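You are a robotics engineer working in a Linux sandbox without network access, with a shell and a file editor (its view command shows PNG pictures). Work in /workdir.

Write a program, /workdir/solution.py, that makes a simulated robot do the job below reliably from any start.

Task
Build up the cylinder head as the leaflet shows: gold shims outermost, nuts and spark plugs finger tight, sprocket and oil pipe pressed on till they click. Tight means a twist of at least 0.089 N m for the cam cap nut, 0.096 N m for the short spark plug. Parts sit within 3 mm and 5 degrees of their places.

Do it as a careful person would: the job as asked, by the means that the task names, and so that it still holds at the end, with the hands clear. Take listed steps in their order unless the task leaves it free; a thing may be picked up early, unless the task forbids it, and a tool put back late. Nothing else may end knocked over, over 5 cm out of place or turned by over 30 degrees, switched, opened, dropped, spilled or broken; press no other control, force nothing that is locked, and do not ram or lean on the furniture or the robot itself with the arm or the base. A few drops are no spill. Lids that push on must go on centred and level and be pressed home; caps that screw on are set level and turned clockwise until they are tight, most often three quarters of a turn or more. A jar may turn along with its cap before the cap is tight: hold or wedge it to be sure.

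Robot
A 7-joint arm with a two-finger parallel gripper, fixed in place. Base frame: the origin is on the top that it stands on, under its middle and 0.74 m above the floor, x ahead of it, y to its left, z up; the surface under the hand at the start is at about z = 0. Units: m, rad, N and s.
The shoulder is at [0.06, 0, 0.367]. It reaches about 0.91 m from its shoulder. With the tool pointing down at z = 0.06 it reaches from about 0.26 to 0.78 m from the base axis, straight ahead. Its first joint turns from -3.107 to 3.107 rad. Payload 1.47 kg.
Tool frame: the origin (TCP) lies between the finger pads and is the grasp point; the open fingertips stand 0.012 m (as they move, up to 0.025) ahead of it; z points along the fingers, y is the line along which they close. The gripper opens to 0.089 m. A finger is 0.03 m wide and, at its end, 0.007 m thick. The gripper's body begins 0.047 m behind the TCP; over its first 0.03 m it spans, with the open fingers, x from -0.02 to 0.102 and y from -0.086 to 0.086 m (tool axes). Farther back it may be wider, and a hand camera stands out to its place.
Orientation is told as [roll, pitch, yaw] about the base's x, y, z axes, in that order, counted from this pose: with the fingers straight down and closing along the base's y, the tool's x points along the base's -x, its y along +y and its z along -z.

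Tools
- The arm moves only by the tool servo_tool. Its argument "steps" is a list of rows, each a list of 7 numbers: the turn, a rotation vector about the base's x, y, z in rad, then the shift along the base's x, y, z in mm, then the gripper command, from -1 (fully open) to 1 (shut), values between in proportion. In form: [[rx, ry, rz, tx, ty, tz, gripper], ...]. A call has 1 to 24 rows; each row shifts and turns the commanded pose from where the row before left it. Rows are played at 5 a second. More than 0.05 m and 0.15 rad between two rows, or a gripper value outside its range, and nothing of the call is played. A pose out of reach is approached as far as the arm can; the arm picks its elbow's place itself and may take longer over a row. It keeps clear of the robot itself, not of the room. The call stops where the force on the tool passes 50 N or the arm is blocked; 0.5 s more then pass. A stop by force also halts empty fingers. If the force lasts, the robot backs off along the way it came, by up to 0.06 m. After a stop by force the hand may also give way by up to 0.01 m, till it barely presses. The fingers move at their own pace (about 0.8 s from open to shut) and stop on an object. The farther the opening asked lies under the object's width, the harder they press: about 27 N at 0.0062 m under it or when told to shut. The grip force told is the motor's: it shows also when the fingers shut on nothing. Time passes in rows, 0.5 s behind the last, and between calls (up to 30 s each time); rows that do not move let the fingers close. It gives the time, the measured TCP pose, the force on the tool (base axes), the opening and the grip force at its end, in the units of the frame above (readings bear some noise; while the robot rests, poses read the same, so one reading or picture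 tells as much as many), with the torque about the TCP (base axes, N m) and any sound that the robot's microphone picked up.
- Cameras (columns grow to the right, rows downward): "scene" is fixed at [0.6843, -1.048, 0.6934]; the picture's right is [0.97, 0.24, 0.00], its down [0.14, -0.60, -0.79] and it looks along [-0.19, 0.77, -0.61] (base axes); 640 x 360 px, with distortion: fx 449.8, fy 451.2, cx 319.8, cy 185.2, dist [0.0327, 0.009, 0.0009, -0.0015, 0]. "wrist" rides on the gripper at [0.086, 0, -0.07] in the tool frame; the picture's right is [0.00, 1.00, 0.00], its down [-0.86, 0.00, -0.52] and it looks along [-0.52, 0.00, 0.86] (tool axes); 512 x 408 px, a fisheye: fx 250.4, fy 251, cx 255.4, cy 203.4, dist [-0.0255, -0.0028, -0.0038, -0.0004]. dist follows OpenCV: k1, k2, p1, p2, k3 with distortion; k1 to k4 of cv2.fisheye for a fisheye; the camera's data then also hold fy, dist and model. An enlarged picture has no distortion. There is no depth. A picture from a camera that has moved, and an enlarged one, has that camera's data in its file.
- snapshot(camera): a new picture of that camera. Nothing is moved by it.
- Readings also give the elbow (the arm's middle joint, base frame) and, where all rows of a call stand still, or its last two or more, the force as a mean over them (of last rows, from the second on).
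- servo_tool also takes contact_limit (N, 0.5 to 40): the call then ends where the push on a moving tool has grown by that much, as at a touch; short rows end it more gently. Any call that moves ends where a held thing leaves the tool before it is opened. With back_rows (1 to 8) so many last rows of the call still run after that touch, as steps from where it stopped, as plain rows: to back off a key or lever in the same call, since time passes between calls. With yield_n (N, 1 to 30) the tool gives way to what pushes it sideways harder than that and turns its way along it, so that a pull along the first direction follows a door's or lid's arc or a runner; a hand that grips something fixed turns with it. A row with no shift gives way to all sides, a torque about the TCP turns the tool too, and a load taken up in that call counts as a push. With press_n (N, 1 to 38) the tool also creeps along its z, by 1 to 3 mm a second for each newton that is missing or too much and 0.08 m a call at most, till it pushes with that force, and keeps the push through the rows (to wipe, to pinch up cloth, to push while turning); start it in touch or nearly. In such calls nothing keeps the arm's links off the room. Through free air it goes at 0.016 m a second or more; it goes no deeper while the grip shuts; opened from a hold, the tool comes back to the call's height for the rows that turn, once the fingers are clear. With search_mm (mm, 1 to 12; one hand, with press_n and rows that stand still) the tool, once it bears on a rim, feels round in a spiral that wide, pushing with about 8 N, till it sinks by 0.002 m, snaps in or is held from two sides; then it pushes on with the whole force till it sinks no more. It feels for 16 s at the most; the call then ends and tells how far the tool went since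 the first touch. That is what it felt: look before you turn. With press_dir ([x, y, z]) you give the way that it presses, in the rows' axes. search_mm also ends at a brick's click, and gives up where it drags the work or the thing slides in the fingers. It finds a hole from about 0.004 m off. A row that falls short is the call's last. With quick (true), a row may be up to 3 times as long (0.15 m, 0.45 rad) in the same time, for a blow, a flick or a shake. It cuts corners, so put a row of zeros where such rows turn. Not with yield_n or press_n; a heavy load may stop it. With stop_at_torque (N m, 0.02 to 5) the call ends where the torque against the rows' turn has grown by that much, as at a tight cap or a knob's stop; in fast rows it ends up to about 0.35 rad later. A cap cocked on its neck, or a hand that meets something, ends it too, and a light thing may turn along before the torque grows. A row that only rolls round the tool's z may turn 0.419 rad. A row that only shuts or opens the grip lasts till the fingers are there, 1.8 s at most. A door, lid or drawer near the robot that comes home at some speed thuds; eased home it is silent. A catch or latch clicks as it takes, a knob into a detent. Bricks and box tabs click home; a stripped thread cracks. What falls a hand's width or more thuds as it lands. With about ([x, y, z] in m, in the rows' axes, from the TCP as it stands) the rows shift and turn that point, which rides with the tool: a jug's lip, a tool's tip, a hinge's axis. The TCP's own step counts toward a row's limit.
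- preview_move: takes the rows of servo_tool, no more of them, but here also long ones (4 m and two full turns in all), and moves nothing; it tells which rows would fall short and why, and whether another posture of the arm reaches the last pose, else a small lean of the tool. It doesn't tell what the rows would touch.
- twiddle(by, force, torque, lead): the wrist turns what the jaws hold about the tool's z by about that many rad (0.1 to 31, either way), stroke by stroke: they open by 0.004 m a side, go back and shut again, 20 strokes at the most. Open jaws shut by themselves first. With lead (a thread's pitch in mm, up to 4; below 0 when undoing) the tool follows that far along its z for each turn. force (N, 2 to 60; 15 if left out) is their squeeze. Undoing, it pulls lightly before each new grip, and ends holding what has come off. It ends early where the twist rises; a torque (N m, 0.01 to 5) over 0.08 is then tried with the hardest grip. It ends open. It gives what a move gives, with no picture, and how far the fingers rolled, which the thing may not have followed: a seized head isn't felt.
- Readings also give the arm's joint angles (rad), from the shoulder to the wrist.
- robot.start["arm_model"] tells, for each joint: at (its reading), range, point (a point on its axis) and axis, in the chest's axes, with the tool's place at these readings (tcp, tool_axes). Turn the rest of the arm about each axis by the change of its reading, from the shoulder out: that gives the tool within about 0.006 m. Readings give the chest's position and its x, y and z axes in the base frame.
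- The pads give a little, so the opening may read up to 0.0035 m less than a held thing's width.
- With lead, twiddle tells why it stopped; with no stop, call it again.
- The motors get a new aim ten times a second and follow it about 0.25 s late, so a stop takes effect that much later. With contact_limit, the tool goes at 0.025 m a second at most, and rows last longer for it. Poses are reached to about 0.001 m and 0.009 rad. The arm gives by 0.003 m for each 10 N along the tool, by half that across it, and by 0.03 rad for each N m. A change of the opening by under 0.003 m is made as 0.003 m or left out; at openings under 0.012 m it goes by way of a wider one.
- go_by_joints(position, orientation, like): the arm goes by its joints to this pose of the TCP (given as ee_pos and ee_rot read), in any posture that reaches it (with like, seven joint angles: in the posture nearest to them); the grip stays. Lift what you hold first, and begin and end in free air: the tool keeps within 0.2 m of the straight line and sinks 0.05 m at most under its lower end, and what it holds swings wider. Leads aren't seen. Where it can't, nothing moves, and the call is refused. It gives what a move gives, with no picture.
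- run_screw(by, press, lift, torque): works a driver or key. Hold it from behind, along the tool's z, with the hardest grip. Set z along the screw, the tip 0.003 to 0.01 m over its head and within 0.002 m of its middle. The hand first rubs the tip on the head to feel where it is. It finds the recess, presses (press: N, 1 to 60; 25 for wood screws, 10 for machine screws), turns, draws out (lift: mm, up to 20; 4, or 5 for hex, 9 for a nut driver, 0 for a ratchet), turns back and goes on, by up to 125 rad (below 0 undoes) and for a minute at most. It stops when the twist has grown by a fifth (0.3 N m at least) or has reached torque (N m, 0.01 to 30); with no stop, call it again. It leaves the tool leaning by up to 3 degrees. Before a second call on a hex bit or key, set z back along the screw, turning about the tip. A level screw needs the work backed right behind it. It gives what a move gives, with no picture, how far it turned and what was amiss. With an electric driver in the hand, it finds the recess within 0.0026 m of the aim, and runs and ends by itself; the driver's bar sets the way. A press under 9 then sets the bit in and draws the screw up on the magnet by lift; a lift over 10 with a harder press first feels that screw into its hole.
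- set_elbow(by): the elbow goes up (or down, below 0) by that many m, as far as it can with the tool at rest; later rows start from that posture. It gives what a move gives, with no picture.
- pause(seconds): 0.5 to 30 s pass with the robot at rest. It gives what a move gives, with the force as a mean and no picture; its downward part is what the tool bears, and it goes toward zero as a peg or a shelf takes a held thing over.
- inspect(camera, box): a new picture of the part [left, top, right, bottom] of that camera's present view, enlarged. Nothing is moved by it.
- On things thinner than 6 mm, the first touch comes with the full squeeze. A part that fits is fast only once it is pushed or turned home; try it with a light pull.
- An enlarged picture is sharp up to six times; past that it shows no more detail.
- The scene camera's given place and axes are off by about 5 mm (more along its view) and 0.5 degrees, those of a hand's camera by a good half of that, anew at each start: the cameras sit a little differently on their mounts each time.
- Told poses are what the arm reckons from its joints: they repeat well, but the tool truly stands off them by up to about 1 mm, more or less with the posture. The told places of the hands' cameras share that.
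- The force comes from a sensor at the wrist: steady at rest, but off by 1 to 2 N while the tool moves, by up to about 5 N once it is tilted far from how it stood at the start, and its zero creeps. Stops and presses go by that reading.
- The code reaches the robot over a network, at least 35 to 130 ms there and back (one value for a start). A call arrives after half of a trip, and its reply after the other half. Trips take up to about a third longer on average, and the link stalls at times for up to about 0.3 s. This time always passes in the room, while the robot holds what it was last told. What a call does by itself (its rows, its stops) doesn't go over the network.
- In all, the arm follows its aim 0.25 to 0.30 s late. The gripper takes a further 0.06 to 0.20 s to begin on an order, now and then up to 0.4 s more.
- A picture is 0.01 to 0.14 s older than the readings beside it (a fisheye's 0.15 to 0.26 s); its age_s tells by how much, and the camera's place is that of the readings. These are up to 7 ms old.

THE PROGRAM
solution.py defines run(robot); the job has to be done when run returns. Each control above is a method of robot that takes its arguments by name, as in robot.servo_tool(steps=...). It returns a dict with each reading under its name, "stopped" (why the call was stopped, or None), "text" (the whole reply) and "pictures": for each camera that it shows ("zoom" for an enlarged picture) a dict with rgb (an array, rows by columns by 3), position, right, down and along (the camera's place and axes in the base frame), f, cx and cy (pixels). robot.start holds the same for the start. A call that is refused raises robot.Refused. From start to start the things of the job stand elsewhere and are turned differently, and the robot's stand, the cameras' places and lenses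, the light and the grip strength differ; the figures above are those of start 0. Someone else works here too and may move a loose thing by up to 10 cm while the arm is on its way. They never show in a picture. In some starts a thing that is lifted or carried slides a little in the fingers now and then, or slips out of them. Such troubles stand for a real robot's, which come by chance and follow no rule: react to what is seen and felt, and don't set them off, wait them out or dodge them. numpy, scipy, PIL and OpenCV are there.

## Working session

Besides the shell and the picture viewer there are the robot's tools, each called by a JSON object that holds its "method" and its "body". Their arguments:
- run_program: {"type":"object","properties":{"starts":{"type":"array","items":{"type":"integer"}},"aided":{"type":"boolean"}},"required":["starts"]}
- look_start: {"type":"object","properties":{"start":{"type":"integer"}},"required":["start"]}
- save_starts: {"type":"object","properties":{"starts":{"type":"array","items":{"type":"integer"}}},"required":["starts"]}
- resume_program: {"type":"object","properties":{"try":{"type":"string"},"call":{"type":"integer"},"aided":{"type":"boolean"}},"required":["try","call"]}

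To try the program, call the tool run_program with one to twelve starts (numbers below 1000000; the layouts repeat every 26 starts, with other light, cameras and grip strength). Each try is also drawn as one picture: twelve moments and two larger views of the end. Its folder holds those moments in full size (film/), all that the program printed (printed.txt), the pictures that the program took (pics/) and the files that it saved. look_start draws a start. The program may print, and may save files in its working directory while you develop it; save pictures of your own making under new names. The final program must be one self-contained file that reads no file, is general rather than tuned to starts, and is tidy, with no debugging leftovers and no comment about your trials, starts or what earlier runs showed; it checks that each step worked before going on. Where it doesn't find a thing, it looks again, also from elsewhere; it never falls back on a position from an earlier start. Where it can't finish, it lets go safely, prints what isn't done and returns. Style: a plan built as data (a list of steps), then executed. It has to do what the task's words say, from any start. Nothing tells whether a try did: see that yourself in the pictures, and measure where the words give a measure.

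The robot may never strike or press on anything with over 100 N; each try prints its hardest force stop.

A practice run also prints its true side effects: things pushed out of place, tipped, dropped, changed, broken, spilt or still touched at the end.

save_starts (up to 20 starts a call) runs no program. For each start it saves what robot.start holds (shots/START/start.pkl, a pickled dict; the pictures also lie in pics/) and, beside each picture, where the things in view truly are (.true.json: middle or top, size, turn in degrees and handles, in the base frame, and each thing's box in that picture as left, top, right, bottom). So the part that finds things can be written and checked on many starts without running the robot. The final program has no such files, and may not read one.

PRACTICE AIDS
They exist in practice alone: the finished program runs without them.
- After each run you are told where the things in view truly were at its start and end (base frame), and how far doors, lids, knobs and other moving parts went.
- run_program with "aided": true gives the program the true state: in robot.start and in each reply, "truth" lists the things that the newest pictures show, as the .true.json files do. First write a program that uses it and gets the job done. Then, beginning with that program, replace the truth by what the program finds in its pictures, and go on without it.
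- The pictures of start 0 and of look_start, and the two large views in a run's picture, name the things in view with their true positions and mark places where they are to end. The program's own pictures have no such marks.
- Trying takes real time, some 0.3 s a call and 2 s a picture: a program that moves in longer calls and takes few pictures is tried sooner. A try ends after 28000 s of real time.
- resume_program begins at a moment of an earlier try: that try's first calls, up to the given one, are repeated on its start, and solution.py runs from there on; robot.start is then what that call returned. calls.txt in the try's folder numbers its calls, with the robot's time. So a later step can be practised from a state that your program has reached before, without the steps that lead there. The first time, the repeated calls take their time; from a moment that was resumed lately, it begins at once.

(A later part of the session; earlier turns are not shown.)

View /workdir/v/a.png

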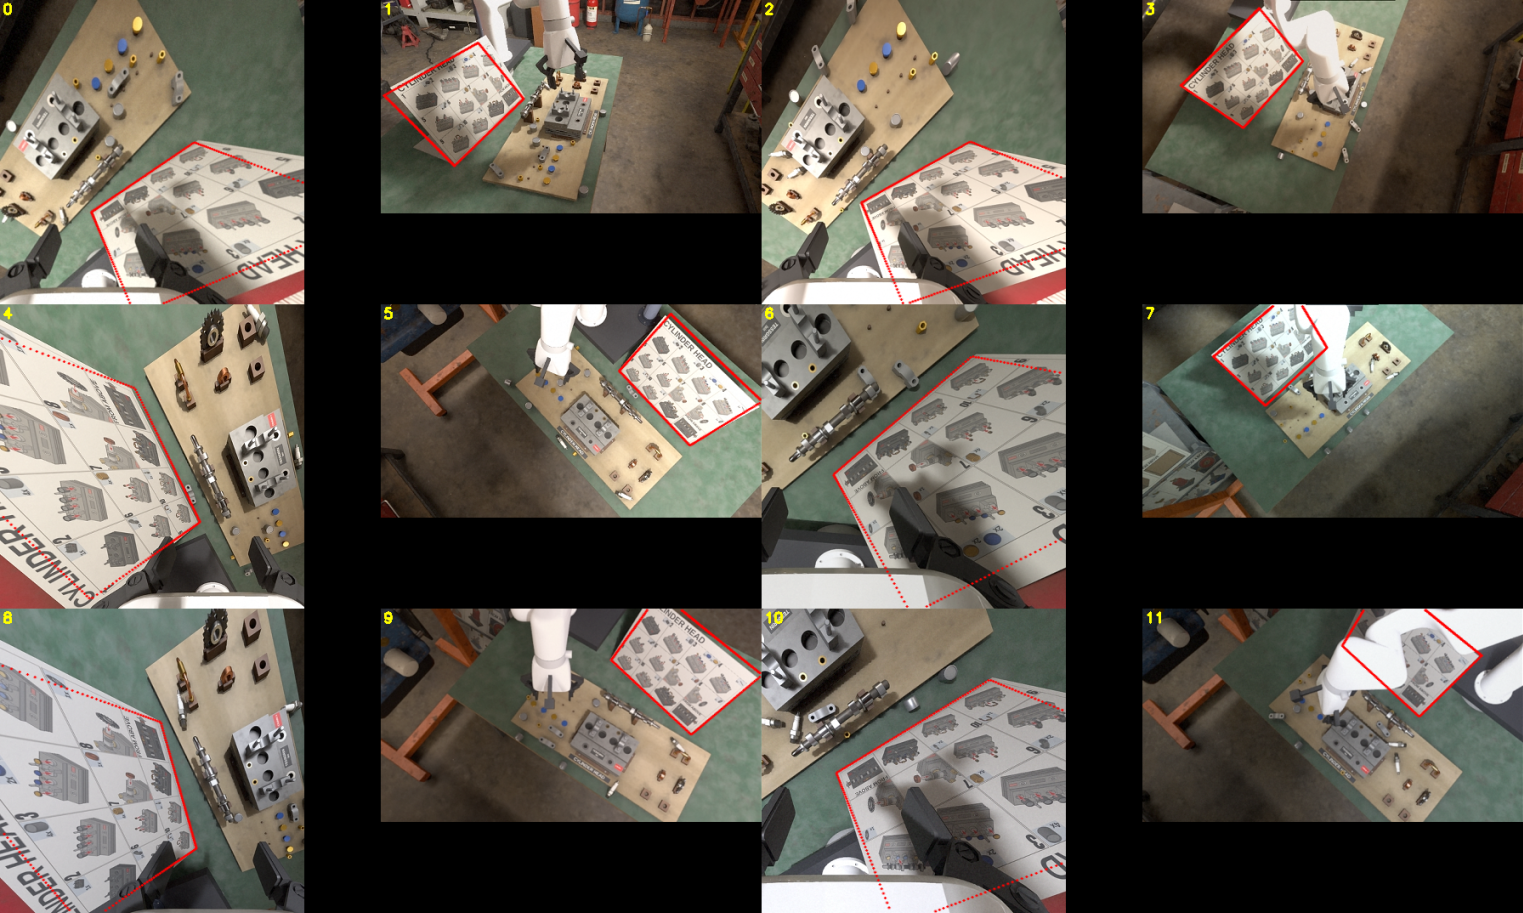

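```bash
cd /workdir && wc -l src/*.py dev/*.py && cat src/10_geometry.py src/20_models.py
```

```text
  187 src/10_geometry.py
   60 src/20_models.py
  186 src/30_vision.py
  193 src/40_hand.py
  111 src/45_find.py
  114 src/50_bench.py
    8 dev/devlog.py
   34 dev/e1.py
   27 dev/e2.py
   27 dev/e3.py
   39 dev/e_common.py
    5 dev/g1.py
   26 dev/g2.py
   10 dev/g3.py
   14 dev/g4.py
   15 dev/g5.py
   56 dev/geo.py
   21 dev/lib.py
   13 dev/t1.py
   10 dev/t10.py
   13 dev/t11.py
   13 dev/t12.py
   29 dev/t13.py
   11 dev/t14.py
    9 dev/t15.py
   34 dev/t2.py
   30 dev/t3.py
    8 dev/t4.py
    9 dev/t5.py
   18 dev/t6.py
    9 dev/t7.py
   15 dev/t8.py
   15 dev/t9.py
   10 dev/truth.py
   57 dev/x0.py
   47 dev/x1.py
 1483 total
import itertools
from dataclasses import dataclass
from functools import cached_property, lru_cache

import cv2
import numpy as np
from scipy.optimize import least_squares
from scipy.spatial import ConvexHull
from scipy.spatial.transform import Rotation

# ---------------------------------------------------------------- geometry (mm, rad; poses are 4 x 4 matrices)

PI = np.pi
EX, EY, EZ = np.eye(3)


def unit(v):
    return v / np.maximum(np.linalg.norm(v, axis=-1, keepdims=True), 1e-9)


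def wrap(angle):
    return (angle + PI) % (2 * PI) - PI


def pose(position=(0, 0, 0), rotation=None):
    T = np.eye(4)
    T[:3, 3] = position
    if rotation is not None:
        T[:3, :3] = rotation
    return T


def shift(x=0.0, y=0.0, z=0.0):
    return pose((x, y, z))


def turn(rotvec):
    angle = float(np.sqrt(np.dot(rotvec, rotvec)))
    if angle < 1e-12:
        return np.eye(4)
    x, y, z = np.asarray(rotvec) / angle
    K = np.array([[0, -z, y], [z, 0, -x], [-y, x, 0]])
    return pose(rotation=np.eye(3) + np.sin(angle) * K + (1 - np.cos(angle)) * K @ K)


def rot_x(angle):
    return turn(EX * angle)


def rot_y(angle):
    return turn(EY * angle)


def rot_z(angle):
    return turn(EZ * angle)


def inv(T):
    return np.linalg.inv(T)


def apply(T, points):
    return np.asarray(points) @ T[:3, :3].T + T[:3, 3]


def turned_about(T, point, rotvec):
    return pose(point) @ turn(rotvec) @ pose(-np.asarray(point)) @ T


def rotvec_between(A, B):
    """The turn, in the outer frame, that takes pose A to pose B."""
    return Rotation.from_matrix(B[:3, :3] @ A[:3, :3].T).as_rotvec()


def align(a, b):
    """The smallest turn that takes direction a to direction b."""
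    axis = np.cross(a, b)
    return unit(axis) * np.arctan2(np.linalg.norm(axis), np.dot(a, b))


def heading_of(direction):
    return np.arctan2(direction[1], direction[0])


def box(x, y, z):
    return np.array(list(itertools.product(x, y, z)), float)


def grid(x, y, z, spacing):
    a, b = np.meshgrid(np.arange(x[0], x[1], spacing), np.arange(y[0], y[1], spacing))
    return np.stack([a, b, np.full(a.shape, float(z))], -1)


def lathe(profile, sides=24):
    """The corners of a convex body of revolution about z, from its (z, radius) pairs."""
    a = np.arange(sides) * 2 * PI / sides
    return np.array([(r * np.cos(t), r * np.sin(t), z) for z, r in profile for t in a])


def rod(z0, z1, radius, sides=24):
    return lathe([(z0, radius), (z1, radius)], sides)


def prism(outline, z0, z1):
    return np.array([(x, y, z) for x, y in outline for z in (z0, z1)], float)


def ring(centre, radius, normal=EZ, span=(0, 2 * PI)):
    """A circle drawn on a face, as a chain of points and the face's normal."""
    a = np.linspace(*span, 25)
    side = unit(np.cross(normal, EZ)) if abs(normal[2]) < 0.9 else EX
    return np.asarray(centre) + radius * (np.outer(np.cos(a), side) + np.outer(np.sin(a), np.cross(side, normal))), normal


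def frame_mark(x, y, z):
    corners = [(x[0], y[0]), (x[1], y[0]), (x[1], y[1]), (x[0], y[1]), (x[0], y[0])]
    return np.array([(a, b, z) for a, b in corners], float), EZ


class Shape:
    """A union of convex solids, with lines drawn on it; knows which of its edges a camera sees."""

    def __init__(self, solids, marks=(), spacing=1.5):
        self.spacing = spacing
        self.hulls = [ConvexHull(points) for points in solids]
        self.planes = [np.unique(hull.equations.round(5), axis=0) for hull in self.hulls]
        self.corners = np.vstack([hull.points[hull.vertices] for hull in self.hulls])
        self.middles = np.array([hull.points.mean(0) for hull in self.hulls])
        self.radii = np.array([np.linalg.norm(hull.points - m, axis=1).max() for hull, m in zip(self.hulls, self.middles)])
        self.centre = (self.corners.min(0) + self.corners.max(0)) / 2
        self.radius = np.linalg.norm(self.corners - self.centre, axis=1).max()
        edges = [(a, b, normal, normal) for chain, normal in marks for a, b in zip(chain, chain[1:])]
        drawn = len(edges)
        for hull in self.hulls:
            for i, (simplex, others) in enumerate(zip(hull.simplices, hull.neighbors)):
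                for k, j in enumerate(others):
                    if j > i and hull.equations[i, :3] @ hull.equations[j, :3] < 0.9999:
                        a, b = hull.points[np.delete(simplex, k)]
                        edges.append((a, b, hull.equations[i, :3], hull.equations[j, :3]))
        rows = []
        for index, (a, b, first, second) in enumerate(edges):
            length = np.linalg.norm(b - a)
            n = max(1, round(length / spacing))
            sharp = index < drawn or first @ second < 0.6
            rows += [np.r_[a + (b - a) * (k + 0.5) / n, (b - a) / length, first, second, sharp, length / n] for k in range(n)]
        rows = np.array(rows)
        rows = rows[self.distance(rows[:, :3]) > -0.2]
        self.points, self.tangents, self.first, self.second = (rows[:, k:k + 3] for k in (0, 3, 6, 9))
        self.sharp, self.lengths = rows[:, 12] > 0, rows[:, 13]

    def distance(self, points):
        """A lower bound of each point's distance from the shape, below 0 inside."""
        return np.min([(points @ p[:, :3].T + p[:, 3]).max(1) for p in self.planes], axis=0)

    def hides(self, points, eye, margin=-0.25):
        hidden = np.zeros(len(points), bool)
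        if not len(points):
            return hidden
        middle = points.mean(0)
        aside = np.linalg.norm(np.cross(self.middles - eye, unit(middle - eye)), axis=1)
        for k in np.flatnonzero(aside < self.radii + np.linalg.norm(points - middle, axis=1).max()):
            p = self.planes[k]
            start = points @ p[:, :3].T + p[:, 3] - margin
            rate = p[:, :3] @ eye + p[:, 3] - margin - start
            t = -start / np.where(np.abs(rate) < 1e-9, 1e-9, rate)
            hidden |= np.where(rate < 0, t, 0).max(1).clip(0) < np.where(rate < 0, 1, t).min(1).clip(None, 1)
        return hidden

    def edges_seen_from(self, eye):
        sight = eye - self.points
        a, b = (sight * self.first).sum(1) > 0, (sight * self.second).sum(1) > 0
        index = np.flatnonzero((a != b) | (self.sharp & a))
        return index[~self.hides(self.points[index], eye)]

    @cached_property
    def skin(self):
        """Points spread over the surface."""
        found, spacing = [], 1.5 * self.spacing
        for hull in self.hulls:
            for a, b, c in hull.points[hull.simplices]:
                n = int(max(np.linalg.norm(b - a), np.linalg.norm(c - a), np.linalg.norm(c - b)) / spacing) + 1
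                i, j = np.triu_indices(n + 1)
                found.append(a + np.outer(i / n, b - a) + np.outer(1 - j / n, c - a))
        found = np.vstack(found)
        found = found[np.unique(np.round(found / spacing * 1.2), axis=0, return_index=True)[1]]
        return np.vstack([found[self.distance(found) > -0.5], self.points[self.sharp]])


# ---------------------------------------------------------------- the kit
# Head frame: x along the camshaft toward the chain end, y toward the leaflet, z up from the table.

BOARD_TOP, LOW_DECK, DECK, CAM_AXIS, STUD_TOP = 15.0, 60.0, 77.0, 103.0, 127.0
BORES, SADDLES, STUD_Y, PORT_X, PORT_Y, PLUG_Y = (-78, -22, 22, 78), (-50, 50), 23, 22, 35, -64
ALONG_X = rot_y(PI / 2)

HEAD = Shape(
    [box((-100, 100), (-37, 48), (BOARD_TOP, DECK)), box((-100, 100), (-87, -30), (BOARD_TOP, LOW_DECK))]
    + [box((x - 9, x + 9), (s * 11.15, s * 32), (DECK - 1, CAM_AXIS)) for x in SADDLES for s in (-1, 1)]
    + [box((x - 9, x + 9), (-13, 13), (DECK - 1, CAM_AXIS - 11)) for x in SADDLES]
    + [lathe([(CAM_AXIS - 1, 3.9), (STUD_TOP - 1.2, 3.9), (STUD_TOP, 2.8)], 12) + (x, s * STUD_Y, 0)
       for x in SADDLES for s in (-1, 1)],
    [ring((x, 0, DECK), 14) for x in BORES]
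    + [ring((s * PORT_X, PORT_Y, DECK), r) for s in (-1, 1) for r in (4.22, 7.27)]
    + [ring((x, PLUG_Y, LOW_DECK), r) for x in SADDLES for r in (7.09, 12.26)]
    + [frame_mark((70, 98), (-72, -56), LOW_DECK), frame_mark((-25, 25), (-74, -54), LOW_DECK)], spacing=4)

BOARD_X, BOARD_Y, TABLE_EDGE = (-340, 340), (-126, 174), -172
POSTS = (-305, -258, -211, -164)
BOARD = Shape([box(BOARD_X, BOARD_Y, (0, BOARD_TOP))], spacing=3)
FIXTURES = Shape(
    [rod(BOARD_TOP, 22, 3.6, 8) + (x, 34, 0) for x in POSTS]
    + [rod(BOARD_TOP, 23, 7.5, 12) + (x, -26, 0) for x in POSTS]
    + [box((s * 100, s * 112), (-60, 22), (BOARD_TOP, 23)) for s in (-1, 1)]
    + [box((-70, 70), y, (BOARD_TOP, 23)) for y in ((-99, -87), (48, 60))]
    + [box((x - 16, x + 16), (-100, -69), (BOARD_TOP, 31)) for x in (210, 280)]
    + [box((x - 7, x + 7), (114, 150), (BOARD_TOP, 72)) for x in SADDLES]
    + [box((x - 12, x + 12), (87, 111), (BOARD_TOP, 28.5)) for x in (228, 272)]
    + [box((214, 236), (-8, 16), (BOARD_TOP, 27)), box((220, 230), (-19, 27), (BOARD_TOP, 27))]
    + [box((280, 300), (-22, 30), (BOARD_TOP, 31)), box((287, 293), (-28, 36), (BOARD_TOP, 31))], spacing=3)
NAME_PLATE = Shape([box((-85, 85), (-122, -104), (BOARD_TOP - 0.2, BOARD_TOP + 0.1))])

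# Leaflet frame: x along its foot, y toward its back.
LEAFLET_LEAN = rot_x(np.radians(50))
LEAFLET = Shape([apply(LEAFLET_LEAN, box((-210, 210), (0, 297), (-1, 1)))], spacing=6)

TAPPET = Shape([lathe([(0, 12.2), (1.4, 13.5), (23.5, 13.5), (24, 12.9)])], [ring((0, 0, 24), 12.15)])
SHIM = Shape([lathe([(0, 10.4), (0.6, 11), (3.4, 11), (4, 10.4)])])
NUT = Shape([rod(0, 13, 7.5, 6)], [ring((0, 0, 13), 4.3), ring((0, 0, 0), 4.3, -EZ)], spacing=1)
CAP = Shape(
    [prism([(sx * x, sy * y) for x, y in ((32, 4), (28, 9)) for sx in (-1, 1) for sy in (-1, 1)], 0, 16),
     np.vstack([box((-15.5, 15.5), (-9, 9), (15.4,)), box((-9.1, 9.1), (-9, 9), (19,))])],
    [ring((s * STUD_Y, 0, z), 4.55, n) for s in (-1, 1) for z, n in ((16, EZ), (0, -EZ))]
    + [ring((0, s * 9, 0), 11.2, s * EY, (0, PI)) for s in (-1, 1)])
PLUG = Shape([lathe([(0, 5.8), (1, 6.8), (13, 6.8)]), rod(12, 21, 10), rod(20, 31, 12, 6),
              lathe([(30, 6.3), (46, 6.3), (63.5, 5)]), rod(62.5, 72, 2.8, 12)])
SPACER = Shape([lathe([(-5, 13.3), (-4.3, 14), (4.3, 14), (5, 13.3)])], [ring((0, 0, s * 5), 7.6, s * EZ) for s in (-1, 1)])
SPROCKET = Shape([rod(-7, 7, 12.3), rod(-2.2, 2.2, 26)], [ring((0, 0, s * 7), 7.8, s * EZ) for s in (-1, 1)])
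PIPE = Shape(
    [rod(0, 38, 3.5, 12) + (s * PORT_X, 0, 0) for s in (-1, 1)]
    + [lathe([(8, 6.4), (13.5, 6.4), (14.5, 5.4)], 16) + (s * PORT_X, 0, 0) for s in (-1, 1)]
    + [apply(shift(z=47) @ ALONG_X, points)
       for points in (rod(-14, 14, 3.5, 12), lathe([(-9, 5.4), (-8.2, 6.2), (8.2, 6.2), (9, 5.4)]))])
CAMSHAFT = Shape(
    [rod(-96, 101, 8.5), rod(100, 104, 13), lathe([(103, 7), (129, 7), (133, 4.5)])]
    + [rod(x - 9, x + 9, 11) for x in SADDLES] + [rod(s * 36, s * 40, 14.5) for s in (-1, 1)]
    + [rod(x - 6, x + 6, 12.5) for x in BORES], spacing=2.5)
```

```bash
cd /workdir && cat src/30_vision.py src/45_find.py
```

```text
# ---------------------------------------------------------------- pictures and fitting shapes to their edges

class View:
    """One picture with its camera. A hand camera's known mounting error is taken out."""

    def __init__(self, picture, mounting=np.eye(4)):
        u, _, vt = np.linalg.svd(np.column_stack([picture[k] for k in ("right", "down", "along")]))
        self.told = pose(np.asarray(picture["position"]) * 1000, u @ vt)
        self.camera = self.told @ mounting
        self.fingers = []
        self.focal = np.array([picture["f"], picture.get("fy", picture["f"])])
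        self.middle = np.array([picture["cx"], picture["cy"]])
        self.distortion = picture.get("dist")
        self.rgb = np.ascontiguousarray(picture["rgb"])
        self.size = np.array(self.rgb.shape[1::-1])
        tone = cv2.GaussianBlur(np.log(self.rgb.astype(np.float32) + 20), (0, 0), 0.8)
        self.slopes = [cv2.Sobel(tone, cv2.CV_32F, dx, 1 - dx, scale=1 / 8) for dx in (1, 0)]
        self._maps = {}

    @property
    def eye(self):
        return self.camera[:3, 3]

    def project(self, points):
        local = (points - self.eye) @ self.camera[:3, :3]
        xy = local[..., :2] / np.maximum(local[..., 2:], 1.0)
        if self.distortion is not None:
            r2 = (xy ** 2).sum(-1, keepdims=True).clip(0, 2)
            xy = xy * (1 + self.distortion[0] * r2 + self.distortion[1] * r2 ** 2)
        return xy * self.focal + self.middle

    def shows(self, pixels, border=2):
        return ((pixels >= border) & (pixels <= self.size - 1 - border)).all(-1)

    def scale_at(self, point):
        """Pixels per mm."""
        return self.focal[0] / max((point - self.eye) @ self.camera[:3, 2], 1.0)

    def ray(self, pixel):
        return self.camera[:3, :3] @ np.append((pixel - self.middle) / self.focal, 1)

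    def sample(self, image, pixels):
        pixels = pixels.astype(np.float32)
        return cv2.remap(image, pixels[..., 0], pixels[..., 1], cv2.INTER_LINEAR)

    def contrast(self, pixels, normals):
        """The colour step across the given normals, less the step along them."""
        gx, gy = (self.sample(slope, pixels) for slope in self.slopes)
        nx, ny = normals[:, None, :1], normals[:, None, 1:]
        return np.linalg.norm(gx * nx + gy * ny, axis=-1) - 1.5 * np.linalg.norm(gx * ny - gy * nx, axis=-1)

    @cached_property
    def edges(self):
        """For each of 12 directions, how surely an edge runs through each pixel."""
        gx, gy = self.slopes
        xx, xy, yy = ((a * b).sum(-1) for a, b in ((gx, gx), (gx, gy), (gy, gy)))
        maps = []
        for a in np.arange(12) * PI / 12:
            c, s = np.float32(np.cos(a)), np.float32(np.sin(a))
            across = np.sqrt(np.abs(c * c * xx + 2 * c * s * xy + s * s * yy))
            along = np.sqrt(np.abs(xx + yy - across ** 2))
            maps.append(edge_certainty(across - 1.5 * along - 0.5 * cv2.blur(across, (9, 9))))
        return (255 * np.array(maps)).astype(np.uint8)

    def edge_maps(self, step, border):
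        """The same, widened, shrunk by `step` and given a border."""
        if (step, border) not in self._maps:
            kernel = np.ones((step + 1 + step % 2,) * 2)
            maps = [cv2.GaussianBlur(cv2.dilate(sure, kernel)[::step, ::step] / np.float32(255), (3, 3), 0.6) for sure in self.edges]
            self._maps[step, border] = np.pad(maps, ((0, 0), (border, border + 1), (border, border + 1)))
        return self._maps[step, border]

    def forget(self):
        self._maps.clear()


def edge_certainty(contrast):
    return np.clip((contrast - 0.006) / 0.03, 0, 1)


def outline(shape, T, view, screens=()):
    """The shape's edge points that the view shows: their indices, pixels and normals in the picture."""
    index = shape.edges_seen_from(apply(inv(T), view.eye))
    points = apply(T, shape.points[index])
    pixels = view.project(points)
    keep = view.shows(pixels)
    for screen, S in [*screens, *view.fingers]:
        keep[keep] = ~screen.hides(apply(inv(S), points[keep]), apply(inv(S), view.eye))
    index, points, pixels = index[keep], points[keep], pixels[keep]
    along = unit(view.project(points + 0.1 * shape.tangents[index] @ T[:3, :3].T) - pixels)
    return index, pixels, along[:, ::-1] * (1, -1)


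def edge_profiles(view, pixels, normals, reach):
    offsets = np.arange(-int(2 * reach) - 6, int(2 * reach) + 7) / 2
    contrast = view.contrast(pixels[:, None] + offsets[None, :, None] * normals[:, None], normals)
    crisp = contrast[:, 6:-6] - 0.5 * np.minimum(contrast[:, :-12], contrast[:, 12:]).clip(0)
    return offsets[6:-6], contrast[:, 5:-5], crisp


def nearest_edges(view, pixels, normals, reach):
    """For each point, how far along its normal the likeliest edge lies, and how sure that edge is."""
    offsets, contrast, crisp = edge_profiles(view, pixels, normals, reach)
    before, here, after = contrast[:, :-2], contrast[:, 1:-1], contrast[:, 2:]
    sure = edge_certainty(crisp) * ((here >= before) & (here > after))
    liking = sure * np.abs(here) ** 0.3 * np.exp(-(offsets / reach) ** 2)
    at = np.arange(len(pixels)), liking.argmax(1)
    bend = np.minimum(before[at] - 2 * here[at] + after[at], -1e-6)
    return offsets[at[1]] + 0.25 * np.clip((before[at] - after[at]) / bend, -1, 1), sure[at]


@dataclass
class Fit:
    pose: np.ndarray
    match: float = 0.0      # the share of the expected edges that are there
    length: float = 0.0     # of the expected edges, in mm

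    @property
    def evidence(self):
        return (self.match - 0.4) * self.length


def judge(shape, T, views, screens=()):
    found = length = 0.0
    for view in views:
        index, pixels, normals = outline(shape, T, view, screens)
        if len(index):
            slack = max(1.2, 0.45 * view.scale_at(apply(T, shape.centre)))
            offset, sure = nearest_edges(view, pixels, normals, 1.5 * slack)
            found += (sure * np.exp(-(offset / slack) ** 4)) @ shape.lengths[index]
            length += shape.lengths[index].sum()
    return Fit(T, found / max(length, 1e-6), length / len(views))


def refine(shape, T, views, reaches=(3, 2, 1.2, 0.8), slack=(9, 9, 9, 0.3, 0.3, 0.3), axes=np.eye(3),
           screens=(), prior=None):
    """Pulls pose T onto the pictures' edges. `reaches` are the search widths in mm, round by round;
    `slack` is how far the pose may be off `prior` along and about `axes`."""
    prior = T if prior is None else prior
    stiffness = np.kron(np.eye(2), axes.T) / np.array(slack)[:, None]
    for reach in reaches:
        pairs = []
        for view in views:
            index, pixels, normals = outline(shape, T, view, screens)
            if len(index) > 5:
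                scale = view.scale_at(apply(T, shape.centre))
                width = max(2.0, reach * scale)
                offset, sure = nearest_edges(view, pixels, normals, width)
                pairs.append((view, shape.points[index], pixels + offset[:, None] * normals, normals, sure, width))
        for _ in range(4):
            centre = apply(T, shape.centre)
            rows, errors = [stiffness], [stiffness @ np.r_[apply(prior, shape.centre) - centre, rotvec_between(T, prior)]]
            for view, local, target, normals, sure, width in pairs:
                points = apply(T, local)
                pixels = view.project(points)
                error = ((target - pixels) * normals).sum(1)
                slope = np.column_stack([((view.project(points + e) - pixels) * normals).sum(1) for e in 0.01 * np.eye(3)]) * 100
                weight = np.sqrt(sure / (1 + (3 * error / width) ** 2)) / width
                rows.append(np.column_stack([slope, np.cross(points - centre, slope)]) * weight[:, None])
                errors.append(error * weight)
            step = np.linalg.lstsq(np.vstack(rows), np.concatenate(errors), rcond=None)[0]
            T = pose(step[:3]) @ turned_about(T, centre, step[3:])
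    return judge(shape, T, views, screens)


def slide(shape, T, views, reach, screens=(), grain=1.0):
    """The best match of the shape when it slides level by up to `reach` mm."""
    centre = apply(T, shape.centre)
    moves = grid((-reach, reach + 0.1), (-reach, reach + 0.1), 0, grain)
    score, length = np.zeros(moves.shape[:2]), 0.0
    for view in views:
        index, pixels, normals = outline(shape, T, view, screens)
        if len(index) < 8:
            continue
        step = max(1, round(grain * view.scale_at(centre)))
        offsets = (view.project(centre + moves) - view.project(centre)) / step
        n = 16 * int(np.abs(offsets).max() / 16 + 1)
        maps, total = view.edge_maps(step, n), np.zeros((2 * n + 1, 2 * n + 1), np.float32)
        pick = slice(None, None, 1 + len(index) // 160)
        bins = np.round(np.arctan2(normals[pick, 1], normals[pick, 0]) / PI * 12).astype(int) % 12
        for (x, y), k in zip(np.round(pixels[pick] / step).astype(int), bins):
            total += maps[k, y:y + 2 * n + 1, x:x + 2 * n + 1]
        score += view.sample(total, offsets + n) / len(bins) * shape.lengths[index].sum()
        length += shape.lengths[index].sum()
    return Fit(pose(moves.reshape(-1, 3)[score.argmax()]) @ T, score.max() / max(length, 1e-6), length / len(views))

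# ---------------------------------------------------------------- finding things

def top_view(view, points):
    pixels = view.project(points)
    return view.sample(view.rgb, pixels), view.shows(pixels)


def mat_green(view):
    """By how much the mat's green exceeds its red, in this camera's colours."""
    return np.percentile(np.diff(np.log(cv2.blur(view.rgb, (5, 5))[..., :2] + 6.0)), 92)


def board_guesses(view):
    """Likely head frames, the best first: the board has green mat along all four sides and blue shims at one end."""
    cell = 6.0
    area = grid((-1250, 1250), (-1250, 1250), BOARD_TOP, cell)
    rgb, seen = top_view(view, area)
    r, g, b = np.moveaxis(np.log(rgb.astype(np.float32) + 6), -1, 0)
    greenest = mat_green(view)
    mat = seen * np.clip((g - r - greenest + 0.12) / 0.08, 0, 1).astype(np.float32)
    wood = seen * np.clip((r - g + greenest - 0.14) / 0.08, 0, 1).astype(np.float32)
    blue = seen * np.clip((b - r - 0.3) / 0.3, 0, 1).astype(np.float32)
    middle = (np.array(mat.shape) - 1) / 2
    (x0, x1), (y0, y1) = BOARD_X, BOARD_Y
    sides = [((x, x + 330), (y + s * 8, y + s * 36), (x, x + 330), (y - s * 8, y - s * 36)) for x in (x0, 10) for y, s in ((y0, -1), (y1, 1))]
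    sides += [((x + s * 8, x + s * 36), BOARD_Y, (x - s * 8, x - s * 36), BOARD_Y) for x, s in ((x0, -1), (x1, 1))]
    guesses = []
    for degrees in range(0, 360, 2):
        warp = cv2.getRotationMatrix2D(tuple(middle), degrees, 1)
        mats, woods, blues = (cv2.warpAffine(layer, warp, layer.shape) for layer in (mat, wood, blue))

        def mean(layer, x, y):
            size = tuple(max(1, round(abs(span[1] - span[0]) / cell)) for span in (x, y))
            return np.roll(cv2.blur(layer, size), (-round(np.mean(y) / cell), -round(np.mean(x) / cell)), (0, 1))

        score = sum(mean(mats, xo, yo) * (mean(woods, xi, yi) - mean(mats, xi, yi)) for xo, yo, xi, yi in sides)
        score += np.minimum(12 * mean(blues, (POSTS[1] - 20, POSTS[3] + 20), (-46, -6)), 1) - mean(woods, (-90, 90), (-75, 35))
        row, column = np.unravel_index(score.argmax(), score.shape)
        place = area[0, 0, :2] + cell * np.array([column, row])
        guesses.append((score.max(), rot_z(np.radians(degrees)) @ shift(*place)))
    scores = np.array([score for score, _ in guesses])
    peaks = [k for k in np.argsort(-scores) if scores[k] >= np.roll(scores, 8 - k)[:17].max()]
    return [guesses[k][1] for k in peaks[:3]]


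def find_head(view, guess):
    """The head frame near the guess, from one picture."""
    fits = [slide(HEAD, guess @ rot_z(a), [view], 45, grain=1.5) for a in np.radians(np.arange(-6, 6.1, 1.5))]
    best = max(fits, key=lambda fit: fit.match)
    return refine(HEAD, best.pose, [view], (4, 3, 2, 1.2), slack=(9, 9, 2, 0.005, 0.005, 0.1))


def calibrate(views, head):
    """The camera's mounting error and the head frame that together fit all the views best."""
    def poses(x):
        return pose(x[:3]) @ turn(x[3:6]), head @ pose(x[6:9]) @ rot_z(x[9])

    def errors(x):
        mounting, T = poses(x)
        found = [x / (2.5, 2.5, 2.5, 0.006, 0.006, 0.006, 20, 20, 0.5, 0.1)]
        for view, points, target, normals, weight in pairs:
            view.camera = view.told @ mounting
            found.append(((view.project(apply(T, points)) - target) * normals).sum(1) * weight)
        return np.concatenate(found)

    head = shift(*head[:2, 3]) @ rot_z(heading_of(head[:, 0]))
    pairs = []
    for view in views:
        fit = find_head(view, head) if view.shows(view.project(apply(head, HEAD.centre)), 60) else Fit(head)
        if fit.match > 0.5:
            index, pixels, normals = outline(HEAD, fit.pose, view)
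            offset, sure = nearest_edges(view, pixels, normals, 2.5)
            weight = np.sqrt(sure / sure.sum()) * 10 / view.scale_at(head[:3, 3])
            pairs.append((view, HEAD.points[index], pixels + offset[:, None] * normals, normals, weight))
    mounting, head = poses(least_squares(errors, np.zeros(10), x_scale=[1] * 3 + [0.01] * 3 + [1] * 3 + [0.01]).x)
    for view in views:
        view.camera = view.told @ mounting
    return mounting, shift(z=-head[2, 3]) @ head


def find_leaflet(views, head):
    """The leaflet's pose: behind the board, pale on the inside of its outline and with green mat on the outside."""
    along, up = np.linspace(-200, 200, 21), np.linspace(10, 200, 11)
    rim = [np.vstack([np.column_stack([along, 0 * along + d, 0 * along])] + [np.column_stack([0 * up + s * (210 - d), up, 0 * up]) for s in (-1, 1)])
           for d in (4, 12, 30, -5, -12)]
    rim, inside = apply(LEAFLET_LEAN, np.array(rim)), np.array([1, 1, 1, -1.5, -1.5])[:, None]
    layers = []
    for view in views:
        r, g, b = np.moveaxis(np.log(view.rgb.astype(np.float32) + 6), -1, 0)
        mat = np.clip((g - r - mat_green(view) + 0.11) / 0.06, 0, 1)
        pale = np.clip((b - np.median(b[mat > 0.9]) - 0.2) / 0.2, 0, 1) * (r - b < np.median((r - b)[mat > 0.9]) + 0.4)
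        layers.append((view, (pale * (1 - mat) - mat).astype(np.float32)))

    def best_of(us, vs, headings):
        best = (-np.inf, None)
        places = np.array([(u, v, 0) for u in us for v in vs])
        for heading in headings:
            points = apply(head, places[:, None, None] + apply(rot_z(heading), rim))
            total = 0
            for view, layer in layers:
                pixels = view.project(points).reshape(len(places), -1, 2)
                value = (view.sample(layer, pixels) * view.shows(pixels)).reshape(points.shape[:3]) * inside
                total = total + np.minimum(value[:, :3].sum(1), value[:, 3:].sum(1)).clip(-1).sum(1)
            if total.max() > best[0]:
                best = total.max(), (*places[total.argmax(), :2], heading)
        return best[1]

    u, v, heading = best_of(np.arange(-400, 400, 12), np.arange(180, 420, 8), np.radians(np.arange(-40, 41, 3)))
    u, v, heading = best_of(u + np.arange(-15, 16, 3), v + np.arange(-10, 11, 2), heading + np.radians(np.arange(-3, 3.1, 0.5)))
    return head @ shift(u, v) @ rot_z(heading)
```

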